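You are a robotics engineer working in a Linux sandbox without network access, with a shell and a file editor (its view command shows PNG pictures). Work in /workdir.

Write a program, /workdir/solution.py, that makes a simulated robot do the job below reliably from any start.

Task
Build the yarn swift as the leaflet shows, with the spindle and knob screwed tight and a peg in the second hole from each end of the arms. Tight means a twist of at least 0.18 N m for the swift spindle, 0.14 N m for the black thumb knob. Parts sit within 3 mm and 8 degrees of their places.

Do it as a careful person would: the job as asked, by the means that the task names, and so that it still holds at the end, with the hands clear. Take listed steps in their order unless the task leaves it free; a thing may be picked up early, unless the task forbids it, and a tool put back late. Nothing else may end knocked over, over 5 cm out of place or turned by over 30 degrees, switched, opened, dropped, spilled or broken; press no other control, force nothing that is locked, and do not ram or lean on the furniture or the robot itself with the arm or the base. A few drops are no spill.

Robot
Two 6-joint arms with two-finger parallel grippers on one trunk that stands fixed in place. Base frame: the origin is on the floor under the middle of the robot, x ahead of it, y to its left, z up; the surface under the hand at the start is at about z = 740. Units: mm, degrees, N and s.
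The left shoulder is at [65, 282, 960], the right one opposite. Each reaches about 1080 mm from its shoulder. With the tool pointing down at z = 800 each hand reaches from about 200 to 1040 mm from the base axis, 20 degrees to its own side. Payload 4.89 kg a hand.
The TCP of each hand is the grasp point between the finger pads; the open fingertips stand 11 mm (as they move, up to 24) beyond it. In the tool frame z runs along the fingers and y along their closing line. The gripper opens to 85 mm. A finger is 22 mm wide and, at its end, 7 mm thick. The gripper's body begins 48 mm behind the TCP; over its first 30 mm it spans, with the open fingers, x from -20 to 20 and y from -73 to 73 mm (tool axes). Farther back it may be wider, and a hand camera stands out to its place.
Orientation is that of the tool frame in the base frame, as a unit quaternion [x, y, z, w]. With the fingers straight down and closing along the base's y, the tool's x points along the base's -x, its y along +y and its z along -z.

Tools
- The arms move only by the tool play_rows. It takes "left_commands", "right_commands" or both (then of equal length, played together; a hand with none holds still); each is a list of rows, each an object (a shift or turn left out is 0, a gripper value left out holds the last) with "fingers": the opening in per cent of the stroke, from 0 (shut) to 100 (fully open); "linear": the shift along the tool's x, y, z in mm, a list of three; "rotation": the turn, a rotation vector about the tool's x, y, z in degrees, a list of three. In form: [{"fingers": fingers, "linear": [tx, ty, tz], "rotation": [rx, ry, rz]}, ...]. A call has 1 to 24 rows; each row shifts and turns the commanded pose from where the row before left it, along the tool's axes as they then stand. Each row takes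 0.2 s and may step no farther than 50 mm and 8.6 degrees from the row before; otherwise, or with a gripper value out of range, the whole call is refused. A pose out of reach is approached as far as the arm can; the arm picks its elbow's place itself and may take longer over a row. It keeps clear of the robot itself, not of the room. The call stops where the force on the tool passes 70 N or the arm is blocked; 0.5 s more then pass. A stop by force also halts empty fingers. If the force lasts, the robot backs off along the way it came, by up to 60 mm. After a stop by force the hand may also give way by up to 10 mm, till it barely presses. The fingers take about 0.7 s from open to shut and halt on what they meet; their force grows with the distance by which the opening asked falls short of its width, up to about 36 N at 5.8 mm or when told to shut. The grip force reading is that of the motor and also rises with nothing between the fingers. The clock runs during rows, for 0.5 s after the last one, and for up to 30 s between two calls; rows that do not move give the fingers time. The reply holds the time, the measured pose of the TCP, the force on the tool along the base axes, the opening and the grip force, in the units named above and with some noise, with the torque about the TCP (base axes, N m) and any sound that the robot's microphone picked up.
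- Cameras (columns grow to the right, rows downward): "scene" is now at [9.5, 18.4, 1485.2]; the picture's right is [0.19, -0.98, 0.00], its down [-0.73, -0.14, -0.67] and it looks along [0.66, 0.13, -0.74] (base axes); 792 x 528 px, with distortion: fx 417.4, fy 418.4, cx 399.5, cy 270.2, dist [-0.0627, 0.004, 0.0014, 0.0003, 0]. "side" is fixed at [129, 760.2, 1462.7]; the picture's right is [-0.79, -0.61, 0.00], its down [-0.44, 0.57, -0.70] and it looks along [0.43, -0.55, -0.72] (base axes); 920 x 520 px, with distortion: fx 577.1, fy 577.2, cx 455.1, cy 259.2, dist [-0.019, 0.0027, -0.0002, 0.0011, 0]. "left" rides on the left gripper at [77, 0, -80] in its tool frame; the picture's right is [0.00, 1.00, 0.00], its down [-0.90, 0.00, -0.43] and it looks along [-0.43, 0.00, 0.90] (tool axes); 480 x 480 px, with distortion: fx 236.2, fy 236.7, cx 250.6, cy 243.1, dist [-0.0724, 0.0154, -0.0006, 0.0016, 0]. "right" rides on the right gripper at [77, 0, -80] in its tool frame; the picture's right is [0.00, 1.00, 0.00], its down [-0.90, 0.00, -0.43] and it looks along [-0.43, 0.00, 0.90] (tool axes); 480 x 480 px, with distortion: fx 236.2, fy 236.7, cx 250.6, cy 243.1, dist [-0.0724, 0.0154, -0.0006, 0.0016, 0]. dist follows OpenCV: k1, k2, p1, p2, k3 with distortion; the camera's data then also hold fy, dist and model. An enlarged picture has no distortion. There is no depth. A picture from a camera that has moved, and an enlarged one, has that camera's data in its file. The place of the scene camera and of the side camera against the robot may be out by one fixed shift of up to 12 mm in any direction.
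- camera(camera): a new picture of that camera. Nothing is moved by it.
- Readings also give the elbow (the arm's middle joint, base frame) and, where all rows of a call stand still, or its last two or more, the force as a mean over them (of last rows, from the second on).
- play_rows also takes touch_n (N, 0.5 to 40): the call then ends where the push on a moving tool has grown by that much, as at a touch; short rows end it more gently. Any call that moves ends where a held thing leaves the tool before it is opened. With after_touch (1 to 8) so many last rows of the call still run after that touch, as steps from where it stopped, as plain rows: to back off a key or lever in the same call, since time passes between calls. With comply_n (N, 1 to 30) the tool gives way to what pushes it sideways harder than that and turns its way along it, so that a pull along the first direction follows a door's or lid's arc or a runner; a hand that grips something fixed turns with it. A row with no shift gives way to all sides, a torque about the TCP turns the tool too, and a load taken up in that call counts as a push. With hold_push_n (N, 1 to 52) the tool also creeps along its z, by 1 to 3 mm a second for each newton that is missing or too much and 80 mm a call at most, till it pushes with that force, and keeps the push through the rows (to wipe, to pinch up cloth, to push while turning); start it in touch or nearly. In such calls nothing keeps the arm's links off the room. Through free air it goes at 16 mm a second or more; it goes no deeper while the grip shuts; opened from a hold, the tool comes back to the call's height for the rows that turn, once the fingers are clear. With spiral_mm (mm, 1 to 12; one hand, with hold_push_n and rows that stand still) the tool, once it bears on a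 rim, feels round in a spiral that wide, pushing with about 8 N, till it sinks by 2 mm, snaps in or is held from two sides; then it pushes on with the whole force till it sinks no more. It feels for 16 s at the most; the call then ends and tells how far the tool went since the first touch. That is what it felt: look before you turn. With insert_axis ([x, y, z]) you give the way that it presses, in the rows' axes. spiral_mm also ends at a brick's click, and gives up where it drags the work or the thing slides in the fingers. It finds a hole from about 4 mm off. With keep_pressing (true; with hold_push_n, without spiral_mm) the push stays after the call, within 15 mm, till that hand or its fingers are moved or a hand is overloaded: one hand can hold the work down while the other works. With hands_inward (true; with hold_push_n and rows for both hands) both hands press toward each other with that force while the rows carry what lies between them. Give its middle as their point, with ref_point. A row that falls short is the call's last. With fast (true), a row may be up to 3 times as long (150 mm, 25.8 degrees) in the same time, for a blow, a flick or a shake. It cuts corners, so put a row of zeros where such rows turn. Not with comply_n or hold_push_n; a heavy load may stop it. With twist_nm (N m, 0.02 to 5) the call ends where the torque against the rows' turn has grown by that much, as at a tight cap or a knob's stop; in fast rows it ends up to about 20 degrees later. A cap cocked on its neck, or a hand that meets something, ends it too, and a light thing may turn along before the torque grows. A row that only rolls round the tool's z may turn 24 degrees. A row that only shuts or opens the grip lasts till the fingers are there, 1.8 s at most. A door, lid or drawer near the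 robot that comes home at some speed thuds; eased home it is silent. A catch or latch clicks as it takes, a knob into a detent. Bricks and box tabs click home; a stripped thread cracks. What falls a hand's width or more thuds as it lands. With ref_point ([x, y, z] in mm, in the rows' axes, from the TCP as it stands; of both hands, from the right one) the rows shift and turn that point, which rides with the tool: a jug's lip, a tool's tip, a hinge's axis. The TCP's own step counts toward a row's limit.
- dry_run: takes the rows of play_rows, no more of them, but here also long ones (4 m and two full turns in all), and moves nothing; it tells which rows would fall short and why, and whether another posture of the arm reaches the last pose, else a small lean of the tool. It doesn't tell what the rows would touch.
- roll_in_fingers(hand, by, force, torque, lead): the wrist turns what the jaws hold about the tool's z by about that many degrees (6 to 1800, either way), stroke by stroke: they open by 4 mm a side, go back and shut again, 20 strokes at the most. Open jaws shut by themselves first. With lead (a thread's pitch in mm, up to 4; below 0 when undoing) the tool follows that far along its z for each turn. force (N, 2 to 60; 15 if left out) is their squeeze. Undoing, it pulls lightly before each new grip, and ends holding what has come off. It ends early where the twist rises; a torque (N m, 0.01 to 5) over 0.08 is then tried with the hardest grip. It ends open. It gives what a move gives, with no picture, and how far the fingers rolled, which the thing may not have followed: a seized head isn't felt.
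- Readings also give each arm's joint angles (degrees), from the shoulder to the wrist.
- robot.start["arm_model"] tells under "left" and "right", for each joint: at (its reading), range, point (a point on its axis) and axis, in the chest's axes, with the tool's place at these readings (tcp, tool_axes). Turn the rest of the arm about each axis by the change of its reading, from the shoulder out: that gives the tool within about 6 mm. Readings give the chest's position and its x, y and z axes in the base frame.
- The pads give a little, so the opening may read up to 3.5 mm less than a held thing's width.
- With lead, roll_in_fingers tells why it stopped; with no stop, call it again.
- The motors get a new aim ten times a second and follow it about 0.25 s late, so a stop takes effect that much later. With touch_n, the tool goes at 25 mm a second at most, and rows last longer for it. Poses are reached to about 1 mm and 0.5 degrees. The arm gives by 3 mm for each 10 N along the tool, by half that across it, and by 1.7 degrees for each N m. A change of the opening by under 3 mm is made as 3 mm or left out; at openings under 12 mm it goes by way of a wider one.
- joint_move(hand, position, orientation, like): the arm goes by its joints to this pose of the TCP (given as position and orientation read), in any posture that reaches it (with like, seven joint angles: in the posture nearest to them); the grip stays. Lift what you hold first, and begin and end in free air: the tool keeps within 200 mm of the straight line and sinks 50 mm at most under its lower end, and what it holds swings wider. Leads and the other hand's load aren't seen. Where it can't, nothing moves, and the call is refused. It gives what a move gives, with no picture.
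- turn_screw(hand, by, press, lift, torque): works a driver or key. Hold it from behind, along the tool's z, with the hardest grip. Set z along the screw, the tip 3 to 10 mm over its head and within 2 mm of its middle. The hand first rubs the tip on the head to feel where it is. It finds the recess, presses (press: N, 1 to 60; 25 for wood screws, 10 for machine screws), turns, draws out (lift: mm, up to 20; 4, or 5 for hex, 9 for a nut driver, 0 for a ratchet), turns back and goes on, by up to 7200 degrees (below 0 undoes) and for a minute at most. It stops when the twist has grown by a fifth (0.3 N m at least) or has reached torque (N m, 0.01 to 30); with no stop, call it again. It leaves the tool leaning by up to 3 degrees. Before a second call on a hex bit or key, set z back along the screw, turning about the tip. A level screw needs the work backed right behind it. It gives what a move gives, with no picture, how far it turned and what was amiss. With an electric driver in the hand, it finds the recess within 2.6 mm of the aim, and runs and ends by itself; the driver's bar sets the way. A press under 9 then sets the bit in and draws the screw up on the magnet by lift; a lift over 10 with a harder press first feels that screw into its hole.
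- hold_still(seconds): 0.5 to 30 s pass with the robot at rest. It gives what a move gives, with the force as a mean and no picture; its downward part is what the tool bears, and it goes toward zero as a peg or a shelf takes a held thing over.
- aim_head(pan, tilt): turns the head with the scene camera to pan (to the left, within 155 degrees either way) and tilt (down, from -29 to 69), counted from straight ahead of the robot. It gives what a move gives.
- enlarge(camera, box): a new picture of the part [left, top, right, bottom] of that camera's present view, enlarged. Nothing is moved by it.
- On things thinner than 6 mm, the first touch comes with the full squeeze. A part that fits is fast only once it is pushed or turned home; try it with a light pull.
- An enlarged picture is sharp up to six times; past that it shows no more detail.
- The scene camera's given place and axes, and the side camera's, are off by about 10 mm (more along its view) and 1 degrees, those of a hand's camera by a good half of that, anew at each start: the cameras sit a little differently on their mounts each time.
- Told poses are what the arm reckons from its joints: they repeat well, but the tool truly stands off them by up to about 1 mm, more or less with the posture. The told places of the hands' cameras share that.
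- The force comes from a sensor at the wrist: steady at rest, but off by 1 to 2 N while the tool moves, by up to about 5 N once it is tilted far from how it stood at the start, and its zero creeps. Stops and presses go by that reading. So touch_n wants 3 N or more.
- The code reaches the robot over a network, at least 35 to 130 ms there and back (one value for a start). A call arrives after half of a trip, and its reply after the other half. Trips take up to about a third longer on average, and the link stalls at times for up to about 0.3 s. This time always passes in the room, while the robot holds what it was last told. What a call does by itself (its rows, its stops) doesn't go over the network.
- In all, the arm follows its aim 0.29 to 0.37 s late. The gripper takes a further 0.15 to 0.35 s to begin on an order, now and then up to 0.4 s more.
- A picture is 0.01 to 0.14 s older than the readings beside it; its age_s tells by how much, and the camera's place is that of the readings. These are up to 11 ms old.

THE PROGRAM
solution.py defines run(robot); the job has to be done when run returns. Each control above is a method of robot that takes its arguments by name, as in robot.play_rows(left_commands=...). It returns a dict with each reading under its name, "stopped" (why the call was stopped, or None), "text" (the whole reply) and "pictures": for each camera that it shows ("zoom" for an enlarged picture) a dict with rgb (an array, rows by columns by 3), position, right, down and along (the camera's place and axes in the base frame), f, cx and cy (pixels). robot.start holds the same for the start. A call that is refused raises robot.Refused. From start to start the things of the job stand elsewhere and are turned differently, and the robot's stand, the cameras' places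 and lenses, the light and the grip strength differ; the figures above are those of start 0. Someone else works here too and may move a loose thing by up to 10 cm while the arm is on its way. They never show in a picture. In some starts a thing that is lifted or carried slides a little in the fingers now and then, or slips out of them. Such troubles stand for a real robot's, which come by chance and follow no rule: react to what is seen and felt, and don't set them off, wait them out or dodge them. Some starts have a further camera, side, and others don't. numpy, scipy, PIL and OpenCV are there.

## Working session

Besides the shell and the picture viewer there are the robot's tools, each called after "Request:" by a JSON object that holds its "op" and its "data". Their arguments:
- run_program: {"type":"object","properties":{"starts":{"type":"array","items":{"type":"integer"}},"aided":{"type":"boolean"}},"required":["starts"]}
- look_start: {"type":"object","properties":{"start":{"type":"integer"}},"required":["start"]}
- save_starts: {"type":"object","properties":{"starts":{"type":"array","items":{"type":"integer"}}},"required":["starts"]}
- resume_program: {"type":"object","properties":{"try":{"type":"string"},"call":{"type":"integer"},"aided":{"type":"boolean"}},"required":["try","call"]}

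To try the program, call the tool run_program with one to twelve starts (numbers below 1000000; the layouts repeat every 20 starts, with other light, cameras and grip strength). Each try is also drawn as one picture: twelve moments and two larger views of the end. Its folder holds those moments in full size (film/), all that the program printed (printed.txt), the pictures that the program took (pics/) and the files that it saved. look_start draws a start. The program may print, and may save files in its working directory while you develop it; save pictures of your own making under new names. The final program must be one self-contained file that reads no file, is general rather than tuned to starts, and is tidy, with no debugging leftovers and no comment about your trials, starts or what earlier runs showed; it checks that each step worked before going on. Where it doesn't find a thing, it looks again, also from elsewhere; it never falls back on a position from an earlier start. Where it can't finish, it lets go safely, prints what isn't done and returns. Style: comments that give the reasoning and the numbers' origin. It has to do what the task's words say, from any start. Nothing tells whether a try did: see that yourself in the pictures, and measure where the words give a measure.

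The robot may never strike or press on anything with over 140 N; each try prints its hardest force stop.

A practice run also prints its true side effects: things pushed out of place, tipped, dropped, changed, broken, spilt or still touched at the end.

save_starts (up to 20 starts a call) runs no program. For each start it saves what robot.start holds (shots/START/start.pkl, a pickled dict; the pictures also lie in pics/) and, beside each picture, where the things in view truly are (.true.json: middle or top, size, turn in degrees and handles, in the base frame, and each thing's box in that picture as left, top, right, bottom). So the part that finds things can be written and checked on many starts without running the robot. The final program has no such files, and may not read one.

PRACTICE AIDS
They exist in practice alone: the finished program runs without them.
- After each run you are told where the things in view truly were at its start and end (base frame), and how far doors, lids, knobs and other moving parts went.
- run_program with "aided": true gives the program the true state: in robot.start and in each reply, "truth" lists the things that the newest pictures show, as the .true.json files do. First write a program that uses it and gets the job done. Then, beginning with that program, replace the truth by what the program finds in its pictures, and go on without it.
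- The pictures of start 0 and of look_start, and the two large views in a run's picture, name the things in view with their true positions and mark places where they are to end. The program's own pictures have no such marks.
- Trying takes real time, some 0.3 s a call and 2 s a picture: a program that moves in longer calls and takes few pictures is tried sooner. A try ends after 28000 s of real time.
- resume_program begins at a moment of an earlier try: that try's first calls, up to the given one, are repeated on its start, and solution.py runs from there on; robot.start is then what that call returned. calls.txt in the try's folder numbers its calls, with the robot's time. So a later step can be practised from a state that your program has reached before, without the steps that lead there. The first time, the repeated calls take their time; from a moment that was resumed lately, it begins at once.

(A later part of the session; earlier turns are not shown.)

View /tmp/a.png

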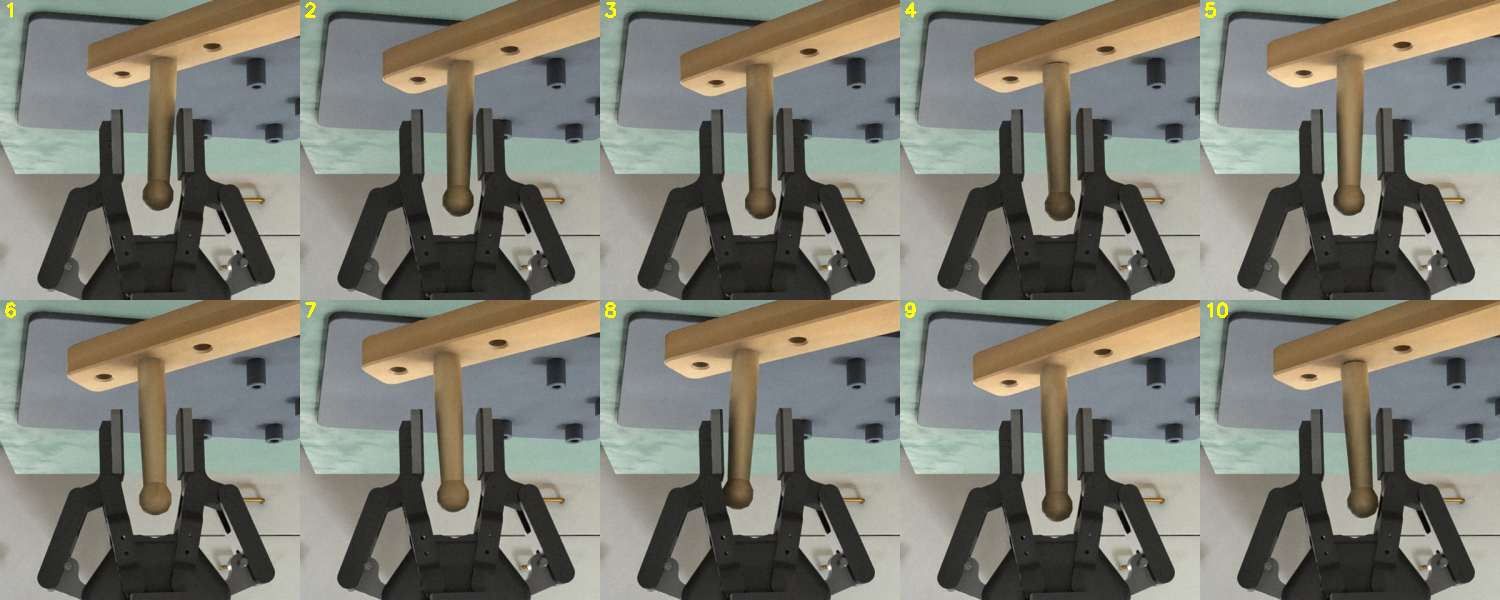

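```bash
cd /workdir && wc -l src/*.py && cat build.sh xp.sh
```

```text
015: peg 1.8mm off catches on chamfer (2.5 in), tilts arm 3deg with only 1N, then snaps -> other pegs ejected. Plan: precise aim + release at mouth so it drops in.
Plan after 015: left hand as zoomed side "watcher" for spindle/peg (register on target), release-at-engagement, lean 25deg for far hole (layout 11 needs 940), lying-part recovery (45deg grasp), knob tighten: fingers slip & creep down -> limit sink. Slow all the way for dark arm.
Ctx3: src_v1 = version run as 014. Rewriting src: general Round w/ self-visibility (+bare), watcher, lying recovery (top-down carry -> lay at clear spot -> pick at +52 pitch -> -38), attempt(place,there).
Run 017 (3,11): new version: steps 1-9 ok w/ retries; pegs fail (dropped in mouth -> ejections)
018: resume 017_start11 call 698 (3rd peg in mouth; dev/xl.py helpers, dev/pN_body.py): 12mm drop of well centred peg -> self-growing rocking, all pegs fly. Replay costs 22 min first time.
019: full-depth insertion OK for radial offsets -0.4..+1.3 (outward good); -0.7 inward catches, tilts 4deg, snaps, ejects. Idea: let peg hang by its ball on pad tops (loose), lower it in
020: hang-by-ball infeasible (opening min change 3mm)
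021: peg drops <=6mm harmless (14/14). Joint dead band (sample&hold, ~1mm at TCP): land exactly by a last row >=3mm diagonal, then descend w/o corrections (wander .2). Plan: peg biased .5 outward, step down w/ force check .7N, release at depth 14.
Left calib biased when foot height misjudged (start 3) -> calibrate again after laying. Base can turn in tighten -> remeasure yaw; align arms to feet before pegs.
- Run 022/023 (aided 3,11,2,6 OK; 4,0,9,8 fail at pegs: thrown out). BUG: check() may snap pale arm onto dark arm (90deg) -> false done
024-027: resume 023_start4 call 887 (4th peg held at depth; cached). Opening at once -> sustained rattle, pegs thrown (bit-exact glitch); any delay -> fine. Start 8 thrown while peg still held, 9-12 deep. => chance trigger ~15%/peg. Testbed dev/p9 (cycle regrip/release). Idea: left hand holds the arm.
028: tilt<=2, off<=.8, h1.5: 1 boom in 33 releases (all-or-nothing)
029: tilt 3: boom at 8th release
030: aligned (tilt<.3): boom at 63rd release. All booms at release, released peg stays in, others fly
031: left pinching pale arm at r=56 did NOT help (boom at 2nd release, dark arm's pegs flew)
018 re-read: ONE peg alone sustains rattle (lateral, ~15 rad/s), arms calm once it is out. Next: V2 cage release (open to ~18.5 first), V1 no drop
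032: cage release (17.5 first), tilt 3: boom at 17th
  107 src/a_head.py
  152 src/b_parts.py
  276 src/c_vision.py
  212 src/d_hand.py
  443 src/e_bench.py
  532 src/f_job.py
   87 src/z_debug.py
 1809 total
cd /workdir/src; cat a_head.py b_parts.py c_vision.py d_hand.py e_bench.py f_job.py > ../solution.py
[ "$1" = clean ] || cat z_debug.py >> ../solution.py
[ "$1" = clean ] || [ -z "$1" ] || cat ../dev/$1.py >> ../solution.py
python3 -m py_compile ../solution.py && wc -l ../solution.py
cd /workdir; cat dev/xl.py dev/$1_body.py > dev/$1.py; sh build.sh $1
```

```bash
cd /workdir && cat src/a_head.py src/b_parts.py src/d_hand.py
```

```text
"""Builds the yarn swift in the leaflet's order.

Units are mm, degrees and newtons, in the robot's base frame.  The left hand
handles the four bars and the right hand the small parts.  Every part is found
by its colour, measured by laying its outline over the edges in pictures of the
hand cameras, measured again in the fingers, set down under a touch guard and
then looked for in its seat.
"""
from collections import namedtuple

import cv2
import numpy as np
from scipy.optimize import least_squares
from scipy.spatial.transform import Rotation

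TABLE = 740.0  # height of the table, from the robot's description
X, Y, Z = np.eye(3)
RANDOM = np.random.default_rng(0)


class Trouble(Exception):
    """A step went wrong in a way that a new attempt may put right."""


class Slipped(Trouble):
    """A part has fallen out of the fingers."""


class GiveUp(Exception):
    """The job cannot be finished."""


# ------------------------------------------------------------------ geometry

def turn(vector):
    """Rotation matrix (or a stack of them) for a rotation vector in degrees."""
    return Rotation.from_rotvec(vector, degrees=True).as_matrix()


def turn_of(matrix):
    return Rotation.from_matrix(matrix).as_rotvec(degrees=True)


def unit(vector):
    return vector / (np.linalg.norm(vector, axis=-1, keepdims=True) + 1e-9)


def heading(vector):
    return float(np.degrees(np.arctan2(vector[1], vector[0])))


def wrap(angle, period=360.0):
    return (angle + period / 2) % period - period / 2


def tilt_of(axis):
    """Angle between an axis and the vertical."""
    return float(np.degrees(np.arccos(np.clip(axis[2], -1, 1))))


def at_height(point, z):
    return np.array([point[0], point[1], z], float)


class Pose(namedtuple("Pose", "p R")):
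    """A place and a set of axes; `a @ b` is pose b taken in the frame of a."""

    def __matmul__(self, other):
        return Pose(self.p + self.R @ other.p, self.R @ other.R)

    def inverse(self):
        return Pose(-self.R.T @ self.p, self.R.T)

    def shifted(self, shift):
        return Pose(self.p + shift, self.R)

    def points(self, local):
        return self.p + np.asarray(local, float) @ self.R.T

    def moved(self, local):
        """The same axes at a point that is given in them."""
        return Pose(self.points(local), self.R)

    @property
    def axis(self):
        return self.R[:, 2]

    @property
    def tilt(self):
        return tilt_of(self.axis)

    @property
    def yaw(self):
        return heading(self.R[:, 0])


def upright(point, yaw=0.0):
    return Pose(np.array(point, float), turn(Z * yaw))


def downward(yaw=0.0, pitch=0.0):
    """Tool axes, fingers down.  At yaw 0 the camera is on the robot's side.

    A positive pitch raises the camera and points the fingers toward its side.
    """
    return turn(Z * yaw) @ np.diag([-1.0, 1.0, -1.0]) @ turn(Y * pitch)


# --------------------------------------------------------------------- parts
# A part's origin is the middle of its underside; z is up and a bar lies along
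# x.  Sizes were measured on the kit's parts.  An outline is a list of points
# with their tangents, one row of six numbers each.

def arc(centre, radius, count, span=360.0, u=X, v=Y):
    angle = np.radians(((np.arange(count) + 0.5) / count - 0.5) * span)[:, None]
    return np.hstack([centre + radius * (np.cos(angle) * u + np.sin(angle) * v),
                      np.cos(angle) * v - np.sin(angle) * u])


def line(start, end, count):
    start, end = np.array(start, float), np.array(end, float)
    share = ((np.arange(count) + 0.5) / count)[:, None]
    return np.hstack([start + share * (end - start), np.tile(unit(end - start), (count, 1))])


class Bar:
    """A foot or an arm, with a half-lap notch in its top or its underside."""
    round = tall = False

    def __init__(self, name, colour, length, width, height, holes, notch_up):
        self.name, self.colour, self.holes, self.notch_up = name, colour, holes, notch_up
        self.length, self.width, self.height, self.bare = length, width, height, self

    def outline(self, eye):
        end, side, top = self.length / 2, self.width / 2, self.height
        notch = side + 0.5
        edges = []
        for s in (1, -1):
            # The edges have a 1.5 mm chamfer; a side that faces the camera
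            # shows its lower edge as well.
            levels = [(side, top - 1.4)] + [(side, 1.0)] * int(s * eye[1] > side + 20)
            for y, z in levels:
                edges += [line([k * (notch + 2), s * y, z], [k * (end - 8), s * y, z], 16) for k in (1, -1)]
            edges.append(line([s * end, 8 - side, top - 1], [s * end, side - 8, top - 1], 6))
            if self.notch_up:
                edges += [line([s * notch, 3 - side, top], [s * notch, side - 3, top], 6),
                          line([3 - notch, s * side, top / 2], [notch - 3, s * side, top / 2], 4)]
        for x, radius in self.holes:
            z = (top / 2 if self.notch_up and x == 0 else top) - (1.0 if radius > 3.55 else 0.0)
            edges.append(arc([x, 0, z], radius, 24 if x == 0 else 12))
        return np.vstack(edges)

    def contains(self, points):
        """A bar's outline leaves out by itself what the bar hides."""
        return np.zeros(points.shape[:-1], bool)

    def patches(self, lying=False):
        """Points that show the part's colour, and points that must not."""
        end, top = self.length / 2, self.height
        along = np.linspace(10 - end, end - 10, 14)
        inside = [[x, s * (self.width / 2 - 6), top] for x in along for s in (1, -1)]
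        outside = [[s * (end + gap), y, top] for s in (1, -1) for gap in (8, 16) for y in (-6, 6)]
        outside += [[x, s * (self.width / 2 + 8), top] for x in along[1::4] for s in (1, -1)]
        return np.array(inside), np.array(outside)

    def body(self):
        """Points over the part's surface, for clearance checks."""
        return np.array([[x, y, z] for x in np.linspace(-0.5, 0.5, 61) * self.length
                         for y in np.linspace(-0.5, 0.5, 5) * self.width for z in (0, self.height)])


class Round:
    """A turned part.  Its outline is drawn with x pointing toward the camera.

    circles are its sharp edges (radius, z), walls its solid stretches (radius,
    z, radius, z), ball is (radius, z), and face is the (radius, z) of the
    coloured top that the search looks for.  stem holds the circles and walls
    of a lower end that a socket or hole hides; `bare` is the part with them.
    """
    round = True

    def __init__(self, name, colour, width, height, circles, walls=(), ball=None, face=None, stem=None):
        self.name, self.colour, self.width, self.height = name, colour, width, height
        self.circles, self.walls, self.ball = circles, walls, ball
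        self.face = face or (width / 2, height)
        self.length, self.tall = max(width, height), height > 2 * width
        self.bare = self if stem is None else Round(name, colour, width, height, circles + stem[0],
                                                    walls + stem[1], ball, face)

    def lower_end(self, top):
        """The bare part up to that height."""
        return Round(self.name, None, self.width, top, [c for c in self.bare.circles if c[1] <= top],
                     [w for w in self.bare.walls if w[3] <= top])

    def outline(self, eye):
        edges = [arc(Z * z, r, int(12 + 2 * r)) for r, z in self.circles]
        for r0, z0, r1, z1 in self.walls:
            edges += [line([0, s * r0, z0], [0, s * r1, z1], int(2 + (z1 - z0) / 3)) for s in (1, -1)]
        if self.ball:
            r, z = self.ball
            edges.append(arc(Z * z, r, 36, span=260, u=np.cross(unit(eye - Z * z), Y)))
        return np.vstack(edges)

    def contains(self, points):
        """Which points lie more than 0.5 mm deep in the part."""
        radius, height = np.hypot(points[..., 0], points[..., 1]) + 0.5, points[..., 2]
        inside = [(z0 < height) & (height < z1) & (radius < r0 + (r1 - r0) * (height - z0) / (z1 - z0))
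                  for r0, z0, r1, z1 in self.walls]
        if self.ball:
            inside.append(np.hypot(radius, height - self.ball[1]) < self.ball[0])
        return np.any(inside + [height < -1e3], axis=0)

    def patches(self, lying=False):
        if self.ball or lying:
            flanks = [(r0, z) for r0, z0, _, z1 in self.walls for z in np.arange(z0 + 2, z1 - 1, 5.0)]
            inside = [[0, s * 0.4 * r, z] for r, z in flanks for s in (1, -1)]
            outside = [[0, s * (r + 6), z] for r, z in flanks for s in (1, -1)]
            return np.array(inside), np.array(outside + [[0, s, self.height + 6] for s in (-4, 4)])
        r, z = self.face
        return arc(Z * z, max(r - 4, 8.5), 12)[:, :3], arc(Z * z, r + 5, 12, span=240, u=-X)[:, :3]

    def body(self):
        return np.vstack([arc(Z * z, r0, 12)[:, :3] for r0, z0, _, z1 in self.bare.walls
                          for z in np.linspace(z0, z1, int(2 + (z1 - z0) / 10))]
                         + [arc(Z * self.height, 5, 6)[:, :3]])


ARM_HOLES = [(s * x, 5.0) for x in (95, 128, 161) for s in (1, -1)]
SECOND_HOLE = 128.0  # from the middle of an arm: the second hole from its end

NOTCHED_FOOT = Bar("notched foot", "pale", 280, 40, 24, [(0, 3.55)], notch_up=True)
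CROSS_FOOT = Bar("cross foot", "dark", 280, 40, 24, [(0, 3.6)], notch_up=False)
PALE_ARM = Bar("pale arm", "pale", 360, 34, 18, [(0, 4.4)] + ARM_HOLES, notch_up=True)
DARK_ARM = Bar("dark arm", "dark", 360, 34, 18, [(0, 4.4)] + ARM_HOLES, notch_up=False)
SPACER = Round("spacer", "pale", 34, 22, [(17, 20.8), (4.4, 20.8), (17, 0.6), (4.4, 1.2)], [(17, 1.5, 17, 20.5)])
RING = Round("nylon ring", "white", 42, 9, [(21, 7.8), (4.4, 7.8), (21, 0.3)], [(21, 0.8, 21, 7.4)])
WASHER = Round("brass washer", "brass", 24, 9, [(12, 8.1), (11.2, 9), (4.4, 8.1), (5.2, 9), (11.9, 0.5)],
               [(12, 0.8, 12, 7.7)])
KNOB = Round("thumb knob", "black", 30, 20, [(14, 19.4), (14.8, 14), (14.9, 0.6), (3.6, 0)], [(15, 1, 15, 17)])
SPINDLE = Round("spindle", "steel", 26, 108, [(12.4, 37.8), (2.85, 108.3), (12.6, 22.1)],
                [(3.9, 39, 3.9, 106), (13, 22.6, 13, 37.4)], face=(13, 38), stem=([(2.2, 0.5)], [(3, 1.5, 3, 21)]))
PEG = Round("peg", "pale", 18, 106, [], [(8, 17, 8, 42), (8, 42, 6.6, 86)], ball=(9.2, 97),
            stem=([(8, 16.1), (3.9, 0.3)], [(4.55, 1.5, 4.55, 15)]))
SOCKET = Round("socket", "black", 18, 16, [], [(9, 0, 9, 16)])

# Single features to aim at, each with its origin in the plane of its mouth.
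FOOT_HOLE = Round("foot's hole", None, 7, 0, [(3.55, 0)])
PEG_HOLE = Round("peg hole", None, 10, 0, [(5, -1)])
ROD_TIP = Round("rod's tip", None, 8, 0, [(2.85, 0.3)], [(3.9, -12, 3.9, -2)])
KNOB_BORE = Round("knob's bore", None, 7, 0, [(3.6, 0)])


def middle(part, pose):
    return pose.moved(Z * part.height / 2)


def about_middle(part, pose, rotation):
    """The part's pose after a turn about its middle, given in its own axes."""
    return (middle(part, pose) @ Pose(np.zeros(3), turn(rotation))).moved(-Z * part.height / 2)

# --------------------------------------------------------------------- hands

STROKE = 85.0  # full opening of the fingers


def reach(opening):
    """How far the fingertips stand beyond the TCP; they swing on 57 mm links."""
    return 24.1 - 57.15 + np.sqrt(57.15 ** 2 - (opening / 2 - 6) ** 2)


def hand_boxes(opening):
    """The gripper as boxes (x from, x to, |y| up to, z up to) in the tool frame."""
    half, tip = opening / 2, reach(opening)
    return [(-11, 11, half + 7, tip),        # pads, and what they close on
            (-11, 11, half + 13, tip - 7),   # their carriers
            (-15, 15, half + 34, tip - 42),  # knuckles
            (-20, 20, 73, -45),              # body
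            (-54, 98, 22, -76),              # cable block and camera
            (-36, 36, 40, -95),              # flange
            (-70, 70, 70, -180)]             # wrist


def clearance(tool, boxes, points):
    """Least distance of any point from the boxes; below 0 where they overlap."""
    x, y, z = tool.inverse().points(points).T
    return min(np.max([x0 - x, x - x1, np.abs(y) - y1, z - z1], axis=0).min() for x0, x1, y1, z1 in boxes)


def yaw_of(tool):
    return heading(-tool.R[:, 0])


def backed(tool, distance):
    return tool.shifted(-tool.axis * distance)


def between(start, end, step, swing=8.0):
    """Poses along the straight way from start to end.

    The yaw runs through 0 and never through 180, where the wrist's last joint
    has its limit.  8 degrees a row stays under the 8.6 that a row may turn.
    """
    yaws = yaw_of(start), yaw_of(end)
    leans = [turn(-Z * yaw) @ pose.R for yaw, pose in zip(yaws, (start, end))]
    change = turn_of(leans[0].T @ leans[1])
    count = int(np.ceil(max(np.linalg.norm(end.p - start.p) / step,
                            (np.linalg.norm(change) + abs(yaws[1] - yaws[0])) / swing, 1)))
    return [Pose(start.p + (end.p - start.p) * k,
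                 turn(Z * (yaws[0] + (yaws[1] - yaws[0]) * k)) @ leans[0] @ turn(change * k))
            for k in np.linspace(0, 1, count + 1)]


def rows_along(poses):
    steps = [a.inverse() @ b for a, b in zip(poses, poses[1:])]
    return [{"linear": step.p.tolist(), "rotation": turn_of(step.R).tolist()} for step in steps]


class Hand:
    """One arm with its gripper and camera."""

    def __init__(self, robot, side):
        self.robot, self.side = robot, side
        self.outward = 1 if side == "left" else -1
        self.base = np.array([60.0, 420.0 * self.outward, 960.0])  # where the arm's first two axes meet
        self.mount = np.zeros(6)
        self.part = self.held = None  # what it holds, and that part's pose in the tool frame
        self.origin = None            # where that part lay, and the yaw at which it was taken
        self.read(robot.hold_still(seconds=0.5))
        self.lens = self.view()
        self.eye = self.pose.inverse() @ self.lens.told

    def read(self, reply):
        self.pose = Pose(np.array(reply[self.side + "_position"], float),
                         Rotation.from_quat(reply[self.side + "_orientation"]).as_matrix())
        self.width = float(reply[self.side + "_width"])
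        self.force = np.array(reply[self.side + "_contact_force"], float)
        self.torque = np.array(reply[self.side + "_torque"], float)

    def play(self, rows, **options):
        """Plays rows; tells whether the touch or twist that was asked for ended them."""
        for k in range(0, len(rows), 24):
            reply = self.robot.play_rows(**{self.side + "_commands": rows[k:k + 24]}, **options)
            self.read(reply)
            why = reply["stopped"]
            if self.part and (self.width < 3 or why and "left the tool" in why):
                name, self.part = self.part.name, None
                raise Slipped(f"the {name} slipped out of the fingers")
            if why and ("touch_n" in options or "twist_nm" in options):
                return True
            if why:
                raise Trouble(f"the {self.side} arm {why}")
        return False

    def go(self, target, step=None, **options):
        step = step or (30.0 if self.part else 45.0)
        return self.play(rows_along(between(self.pose, target, step)), **options)

    def settle(self, target):
        """Goes to a pose, and corrects for the millimetre that a move lands off."""
        for _ in range(3):
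            self.go(target, 10.0)
            if np.linalg.norm(self.pose.p - target.p) < 0.6:
                return
        if np.linalg.norm(self.pose.p - target.p) > 2.5:
            raise Trouble(f"the {self.side} arm cannot reach its pose")

    def land(self, point):
        """Brings the held part's origin exactly to a point, with 4 mm of free air round it.

        A joint ignores a change of under 0.06 degrees, a millimetre at the hand.
        So each correction is made by way of a detour, which moves all joints.
        """
        detour = turn(Z * heading(self.pose.p - self.base)) @ [-4, 4, 4]
        for _ in range(4):
            self.play([{"linear": (self.pose.R.T @ shift).tolist()}
                       for shift in (point - self.load.p + detour, -detour)])
            if np.linalg.norm((point - self.load.p)[:2]) < 0.25:
                return

    def lower(self, z, step, **options):
        """Takes the held part straight down (or up) to a height; sideways it then keeps to 0.3 mm."""
        return self.go(self.pose.shifted(Z * (z - self.load.p[2])), step, **options)

    def feel(self):
        """The mean force at rest, which is steady to about 0.15 N."""
        self.play([{}] * 4)
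        return self.force

    @property
    def load(self):
        return self.pose @ self.held

    def overreach(self, tool):
        """The level shift by which a pose lies too far out; zero if it is in reach.

        From the arm's model: two links of 817 mm in all, one of 100 that stands
        133 to the side, and the wrist 242 behind the TCP.  The links are taken
        27 mm shorter, so that the arm is never quite stretched.
        """
        way = backed(tool, 242).p - self.base
        limit = np.hypot(np.sqrt(max(805 ** 2 - way[2] ** 2, 0)) + 85, 133)
        way[2] = 0
        return unit(way) * max(np.linalg.norm(way) - limit, 0)

    def swing(self, centre, angle, sink=0.0, step=8.0):
        """Rows that turn the tool about the vertical through `centre`, sinking meanwhile."""
        shares = np.linspace(0, 1, int(np.ceil(abs(angle) / step)) + 1)
        local = self.pose.shifted(-centre)
        return rows_along([upright(centre - Z * sink * k, angle * k) @ local for k in shares])

    def roll(self, yaw, step=23.0):
        """Rows that roll a downward tool to that yaw; such rows may turn 24 degrees."""
        angle = yaw_of(self.pose) - yaw
        count = int(np.ceil(abs(angle) / step)) or 1
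        return [{"rotation": [0, 0, angle / count]}] * count

    def open(self, opening=STROKE):
        self.part = None
        self.play([{"fingers": min(100.0, 100 * opening / STROKE)}])

    def shut(self):
        self.play([{"fingers": 0}])

    def view(self, at=None, size=None):
        """A whole picture, or an enlarged one about `size` mm wide round a point."""
        if at is None:
            return View(self.robot.camera(camera=self.side)["pictures"][self.side], self.mount)
        q = (self.pose @ self.eye @ Pose(self.mount[:3], turn(self.mount[3:]))).inverse().points(at)
        side = self.lens.rgb.shape[0]
        # Past six times, an enlargement shows nothing more.
        half = np.clip(self.lens.focal[0] * size / max(q[2], 1.0), side / 6, side - 2) / 2
        u, v = np.clip(self.lens.pixels(q), half, side - half)
        box = [int(u - half), int(v - half), int(u + half), int(v + half)]
        return View(self.robot.enlarge(camera=self.side, box=box)["pictures"]["zoom"], self.mount)

    def view_of(self, part, pose):
        """A picture that suits the part: whole for a bar, enlarged otherwise."""
        if not part.round:
            return self.view()
        return self.view(pose.points(Z * part.height * 0.6), 60 + part.length * (1.0 if pose.tilt > 45 else 0.5))

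    def boxes(self):
        """The gripper's boxes, and one round what it holds."""
        boxes = hand_boxes(self.width)
        if self.part:
            x, y, z = self.held.points(self.part.body()).T
            boxes.append((x.min(), x.max(), np.abs(y).max(), z.max()))
        return boxes

    def holding_pose(self, goal, yaw):
        """The tool pose that puts the held part at `goal`, the tool's yaw near `yaw`.

        A round part may be spun about its axis at will, a bar by half turns.
        """
        spin = wrap(heading(goal.R.T @ turn(Z * yaw) @ Y) - heading(self.held.R.T @ Y))
        spin = spin if self.part.round else 180 * round(spin / 180)
        return goal @ upright((0, 0, 0), spin) @ self.held.inverse()

    def measure_grip(self):
        """Measures how the part sits in the fingers; it can slide and pivot on the pads."""
        part, pads = self.part, backed(self.pose, 8 - reach(self.width))
        view = self.view(self.load.points(Z * 62), 125) if part.tall else self.view_of(part, self.load)
        # One view confuses the tool's x with its z; what slides does so mainly downward.
        spread = (2.5 if part.round else 1.5, 2, 7, 2.5, 9, 0 if part.round else 1.5)
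        pose, quality = fit(part.bare, [view], self.load, spread, pads, effort=5000)
        if quality < 0.4 or np.linalg.norm(pose.p - self.load.p) > 5:
            wide = fit(part.bare, [view], self.load, np.multiply(spread, (3, 1, 2.3, 1, 2, 1)), pads, effort=20000)
            pose, quality = wide if wide[1] > quality + 0.04 else (pose, quality)
        if quality < 0.25:
            raise Trouble(f"the {part.name} does not sit in the fingers as it should")
        self.held = self.pose.inverse() @ pose
```

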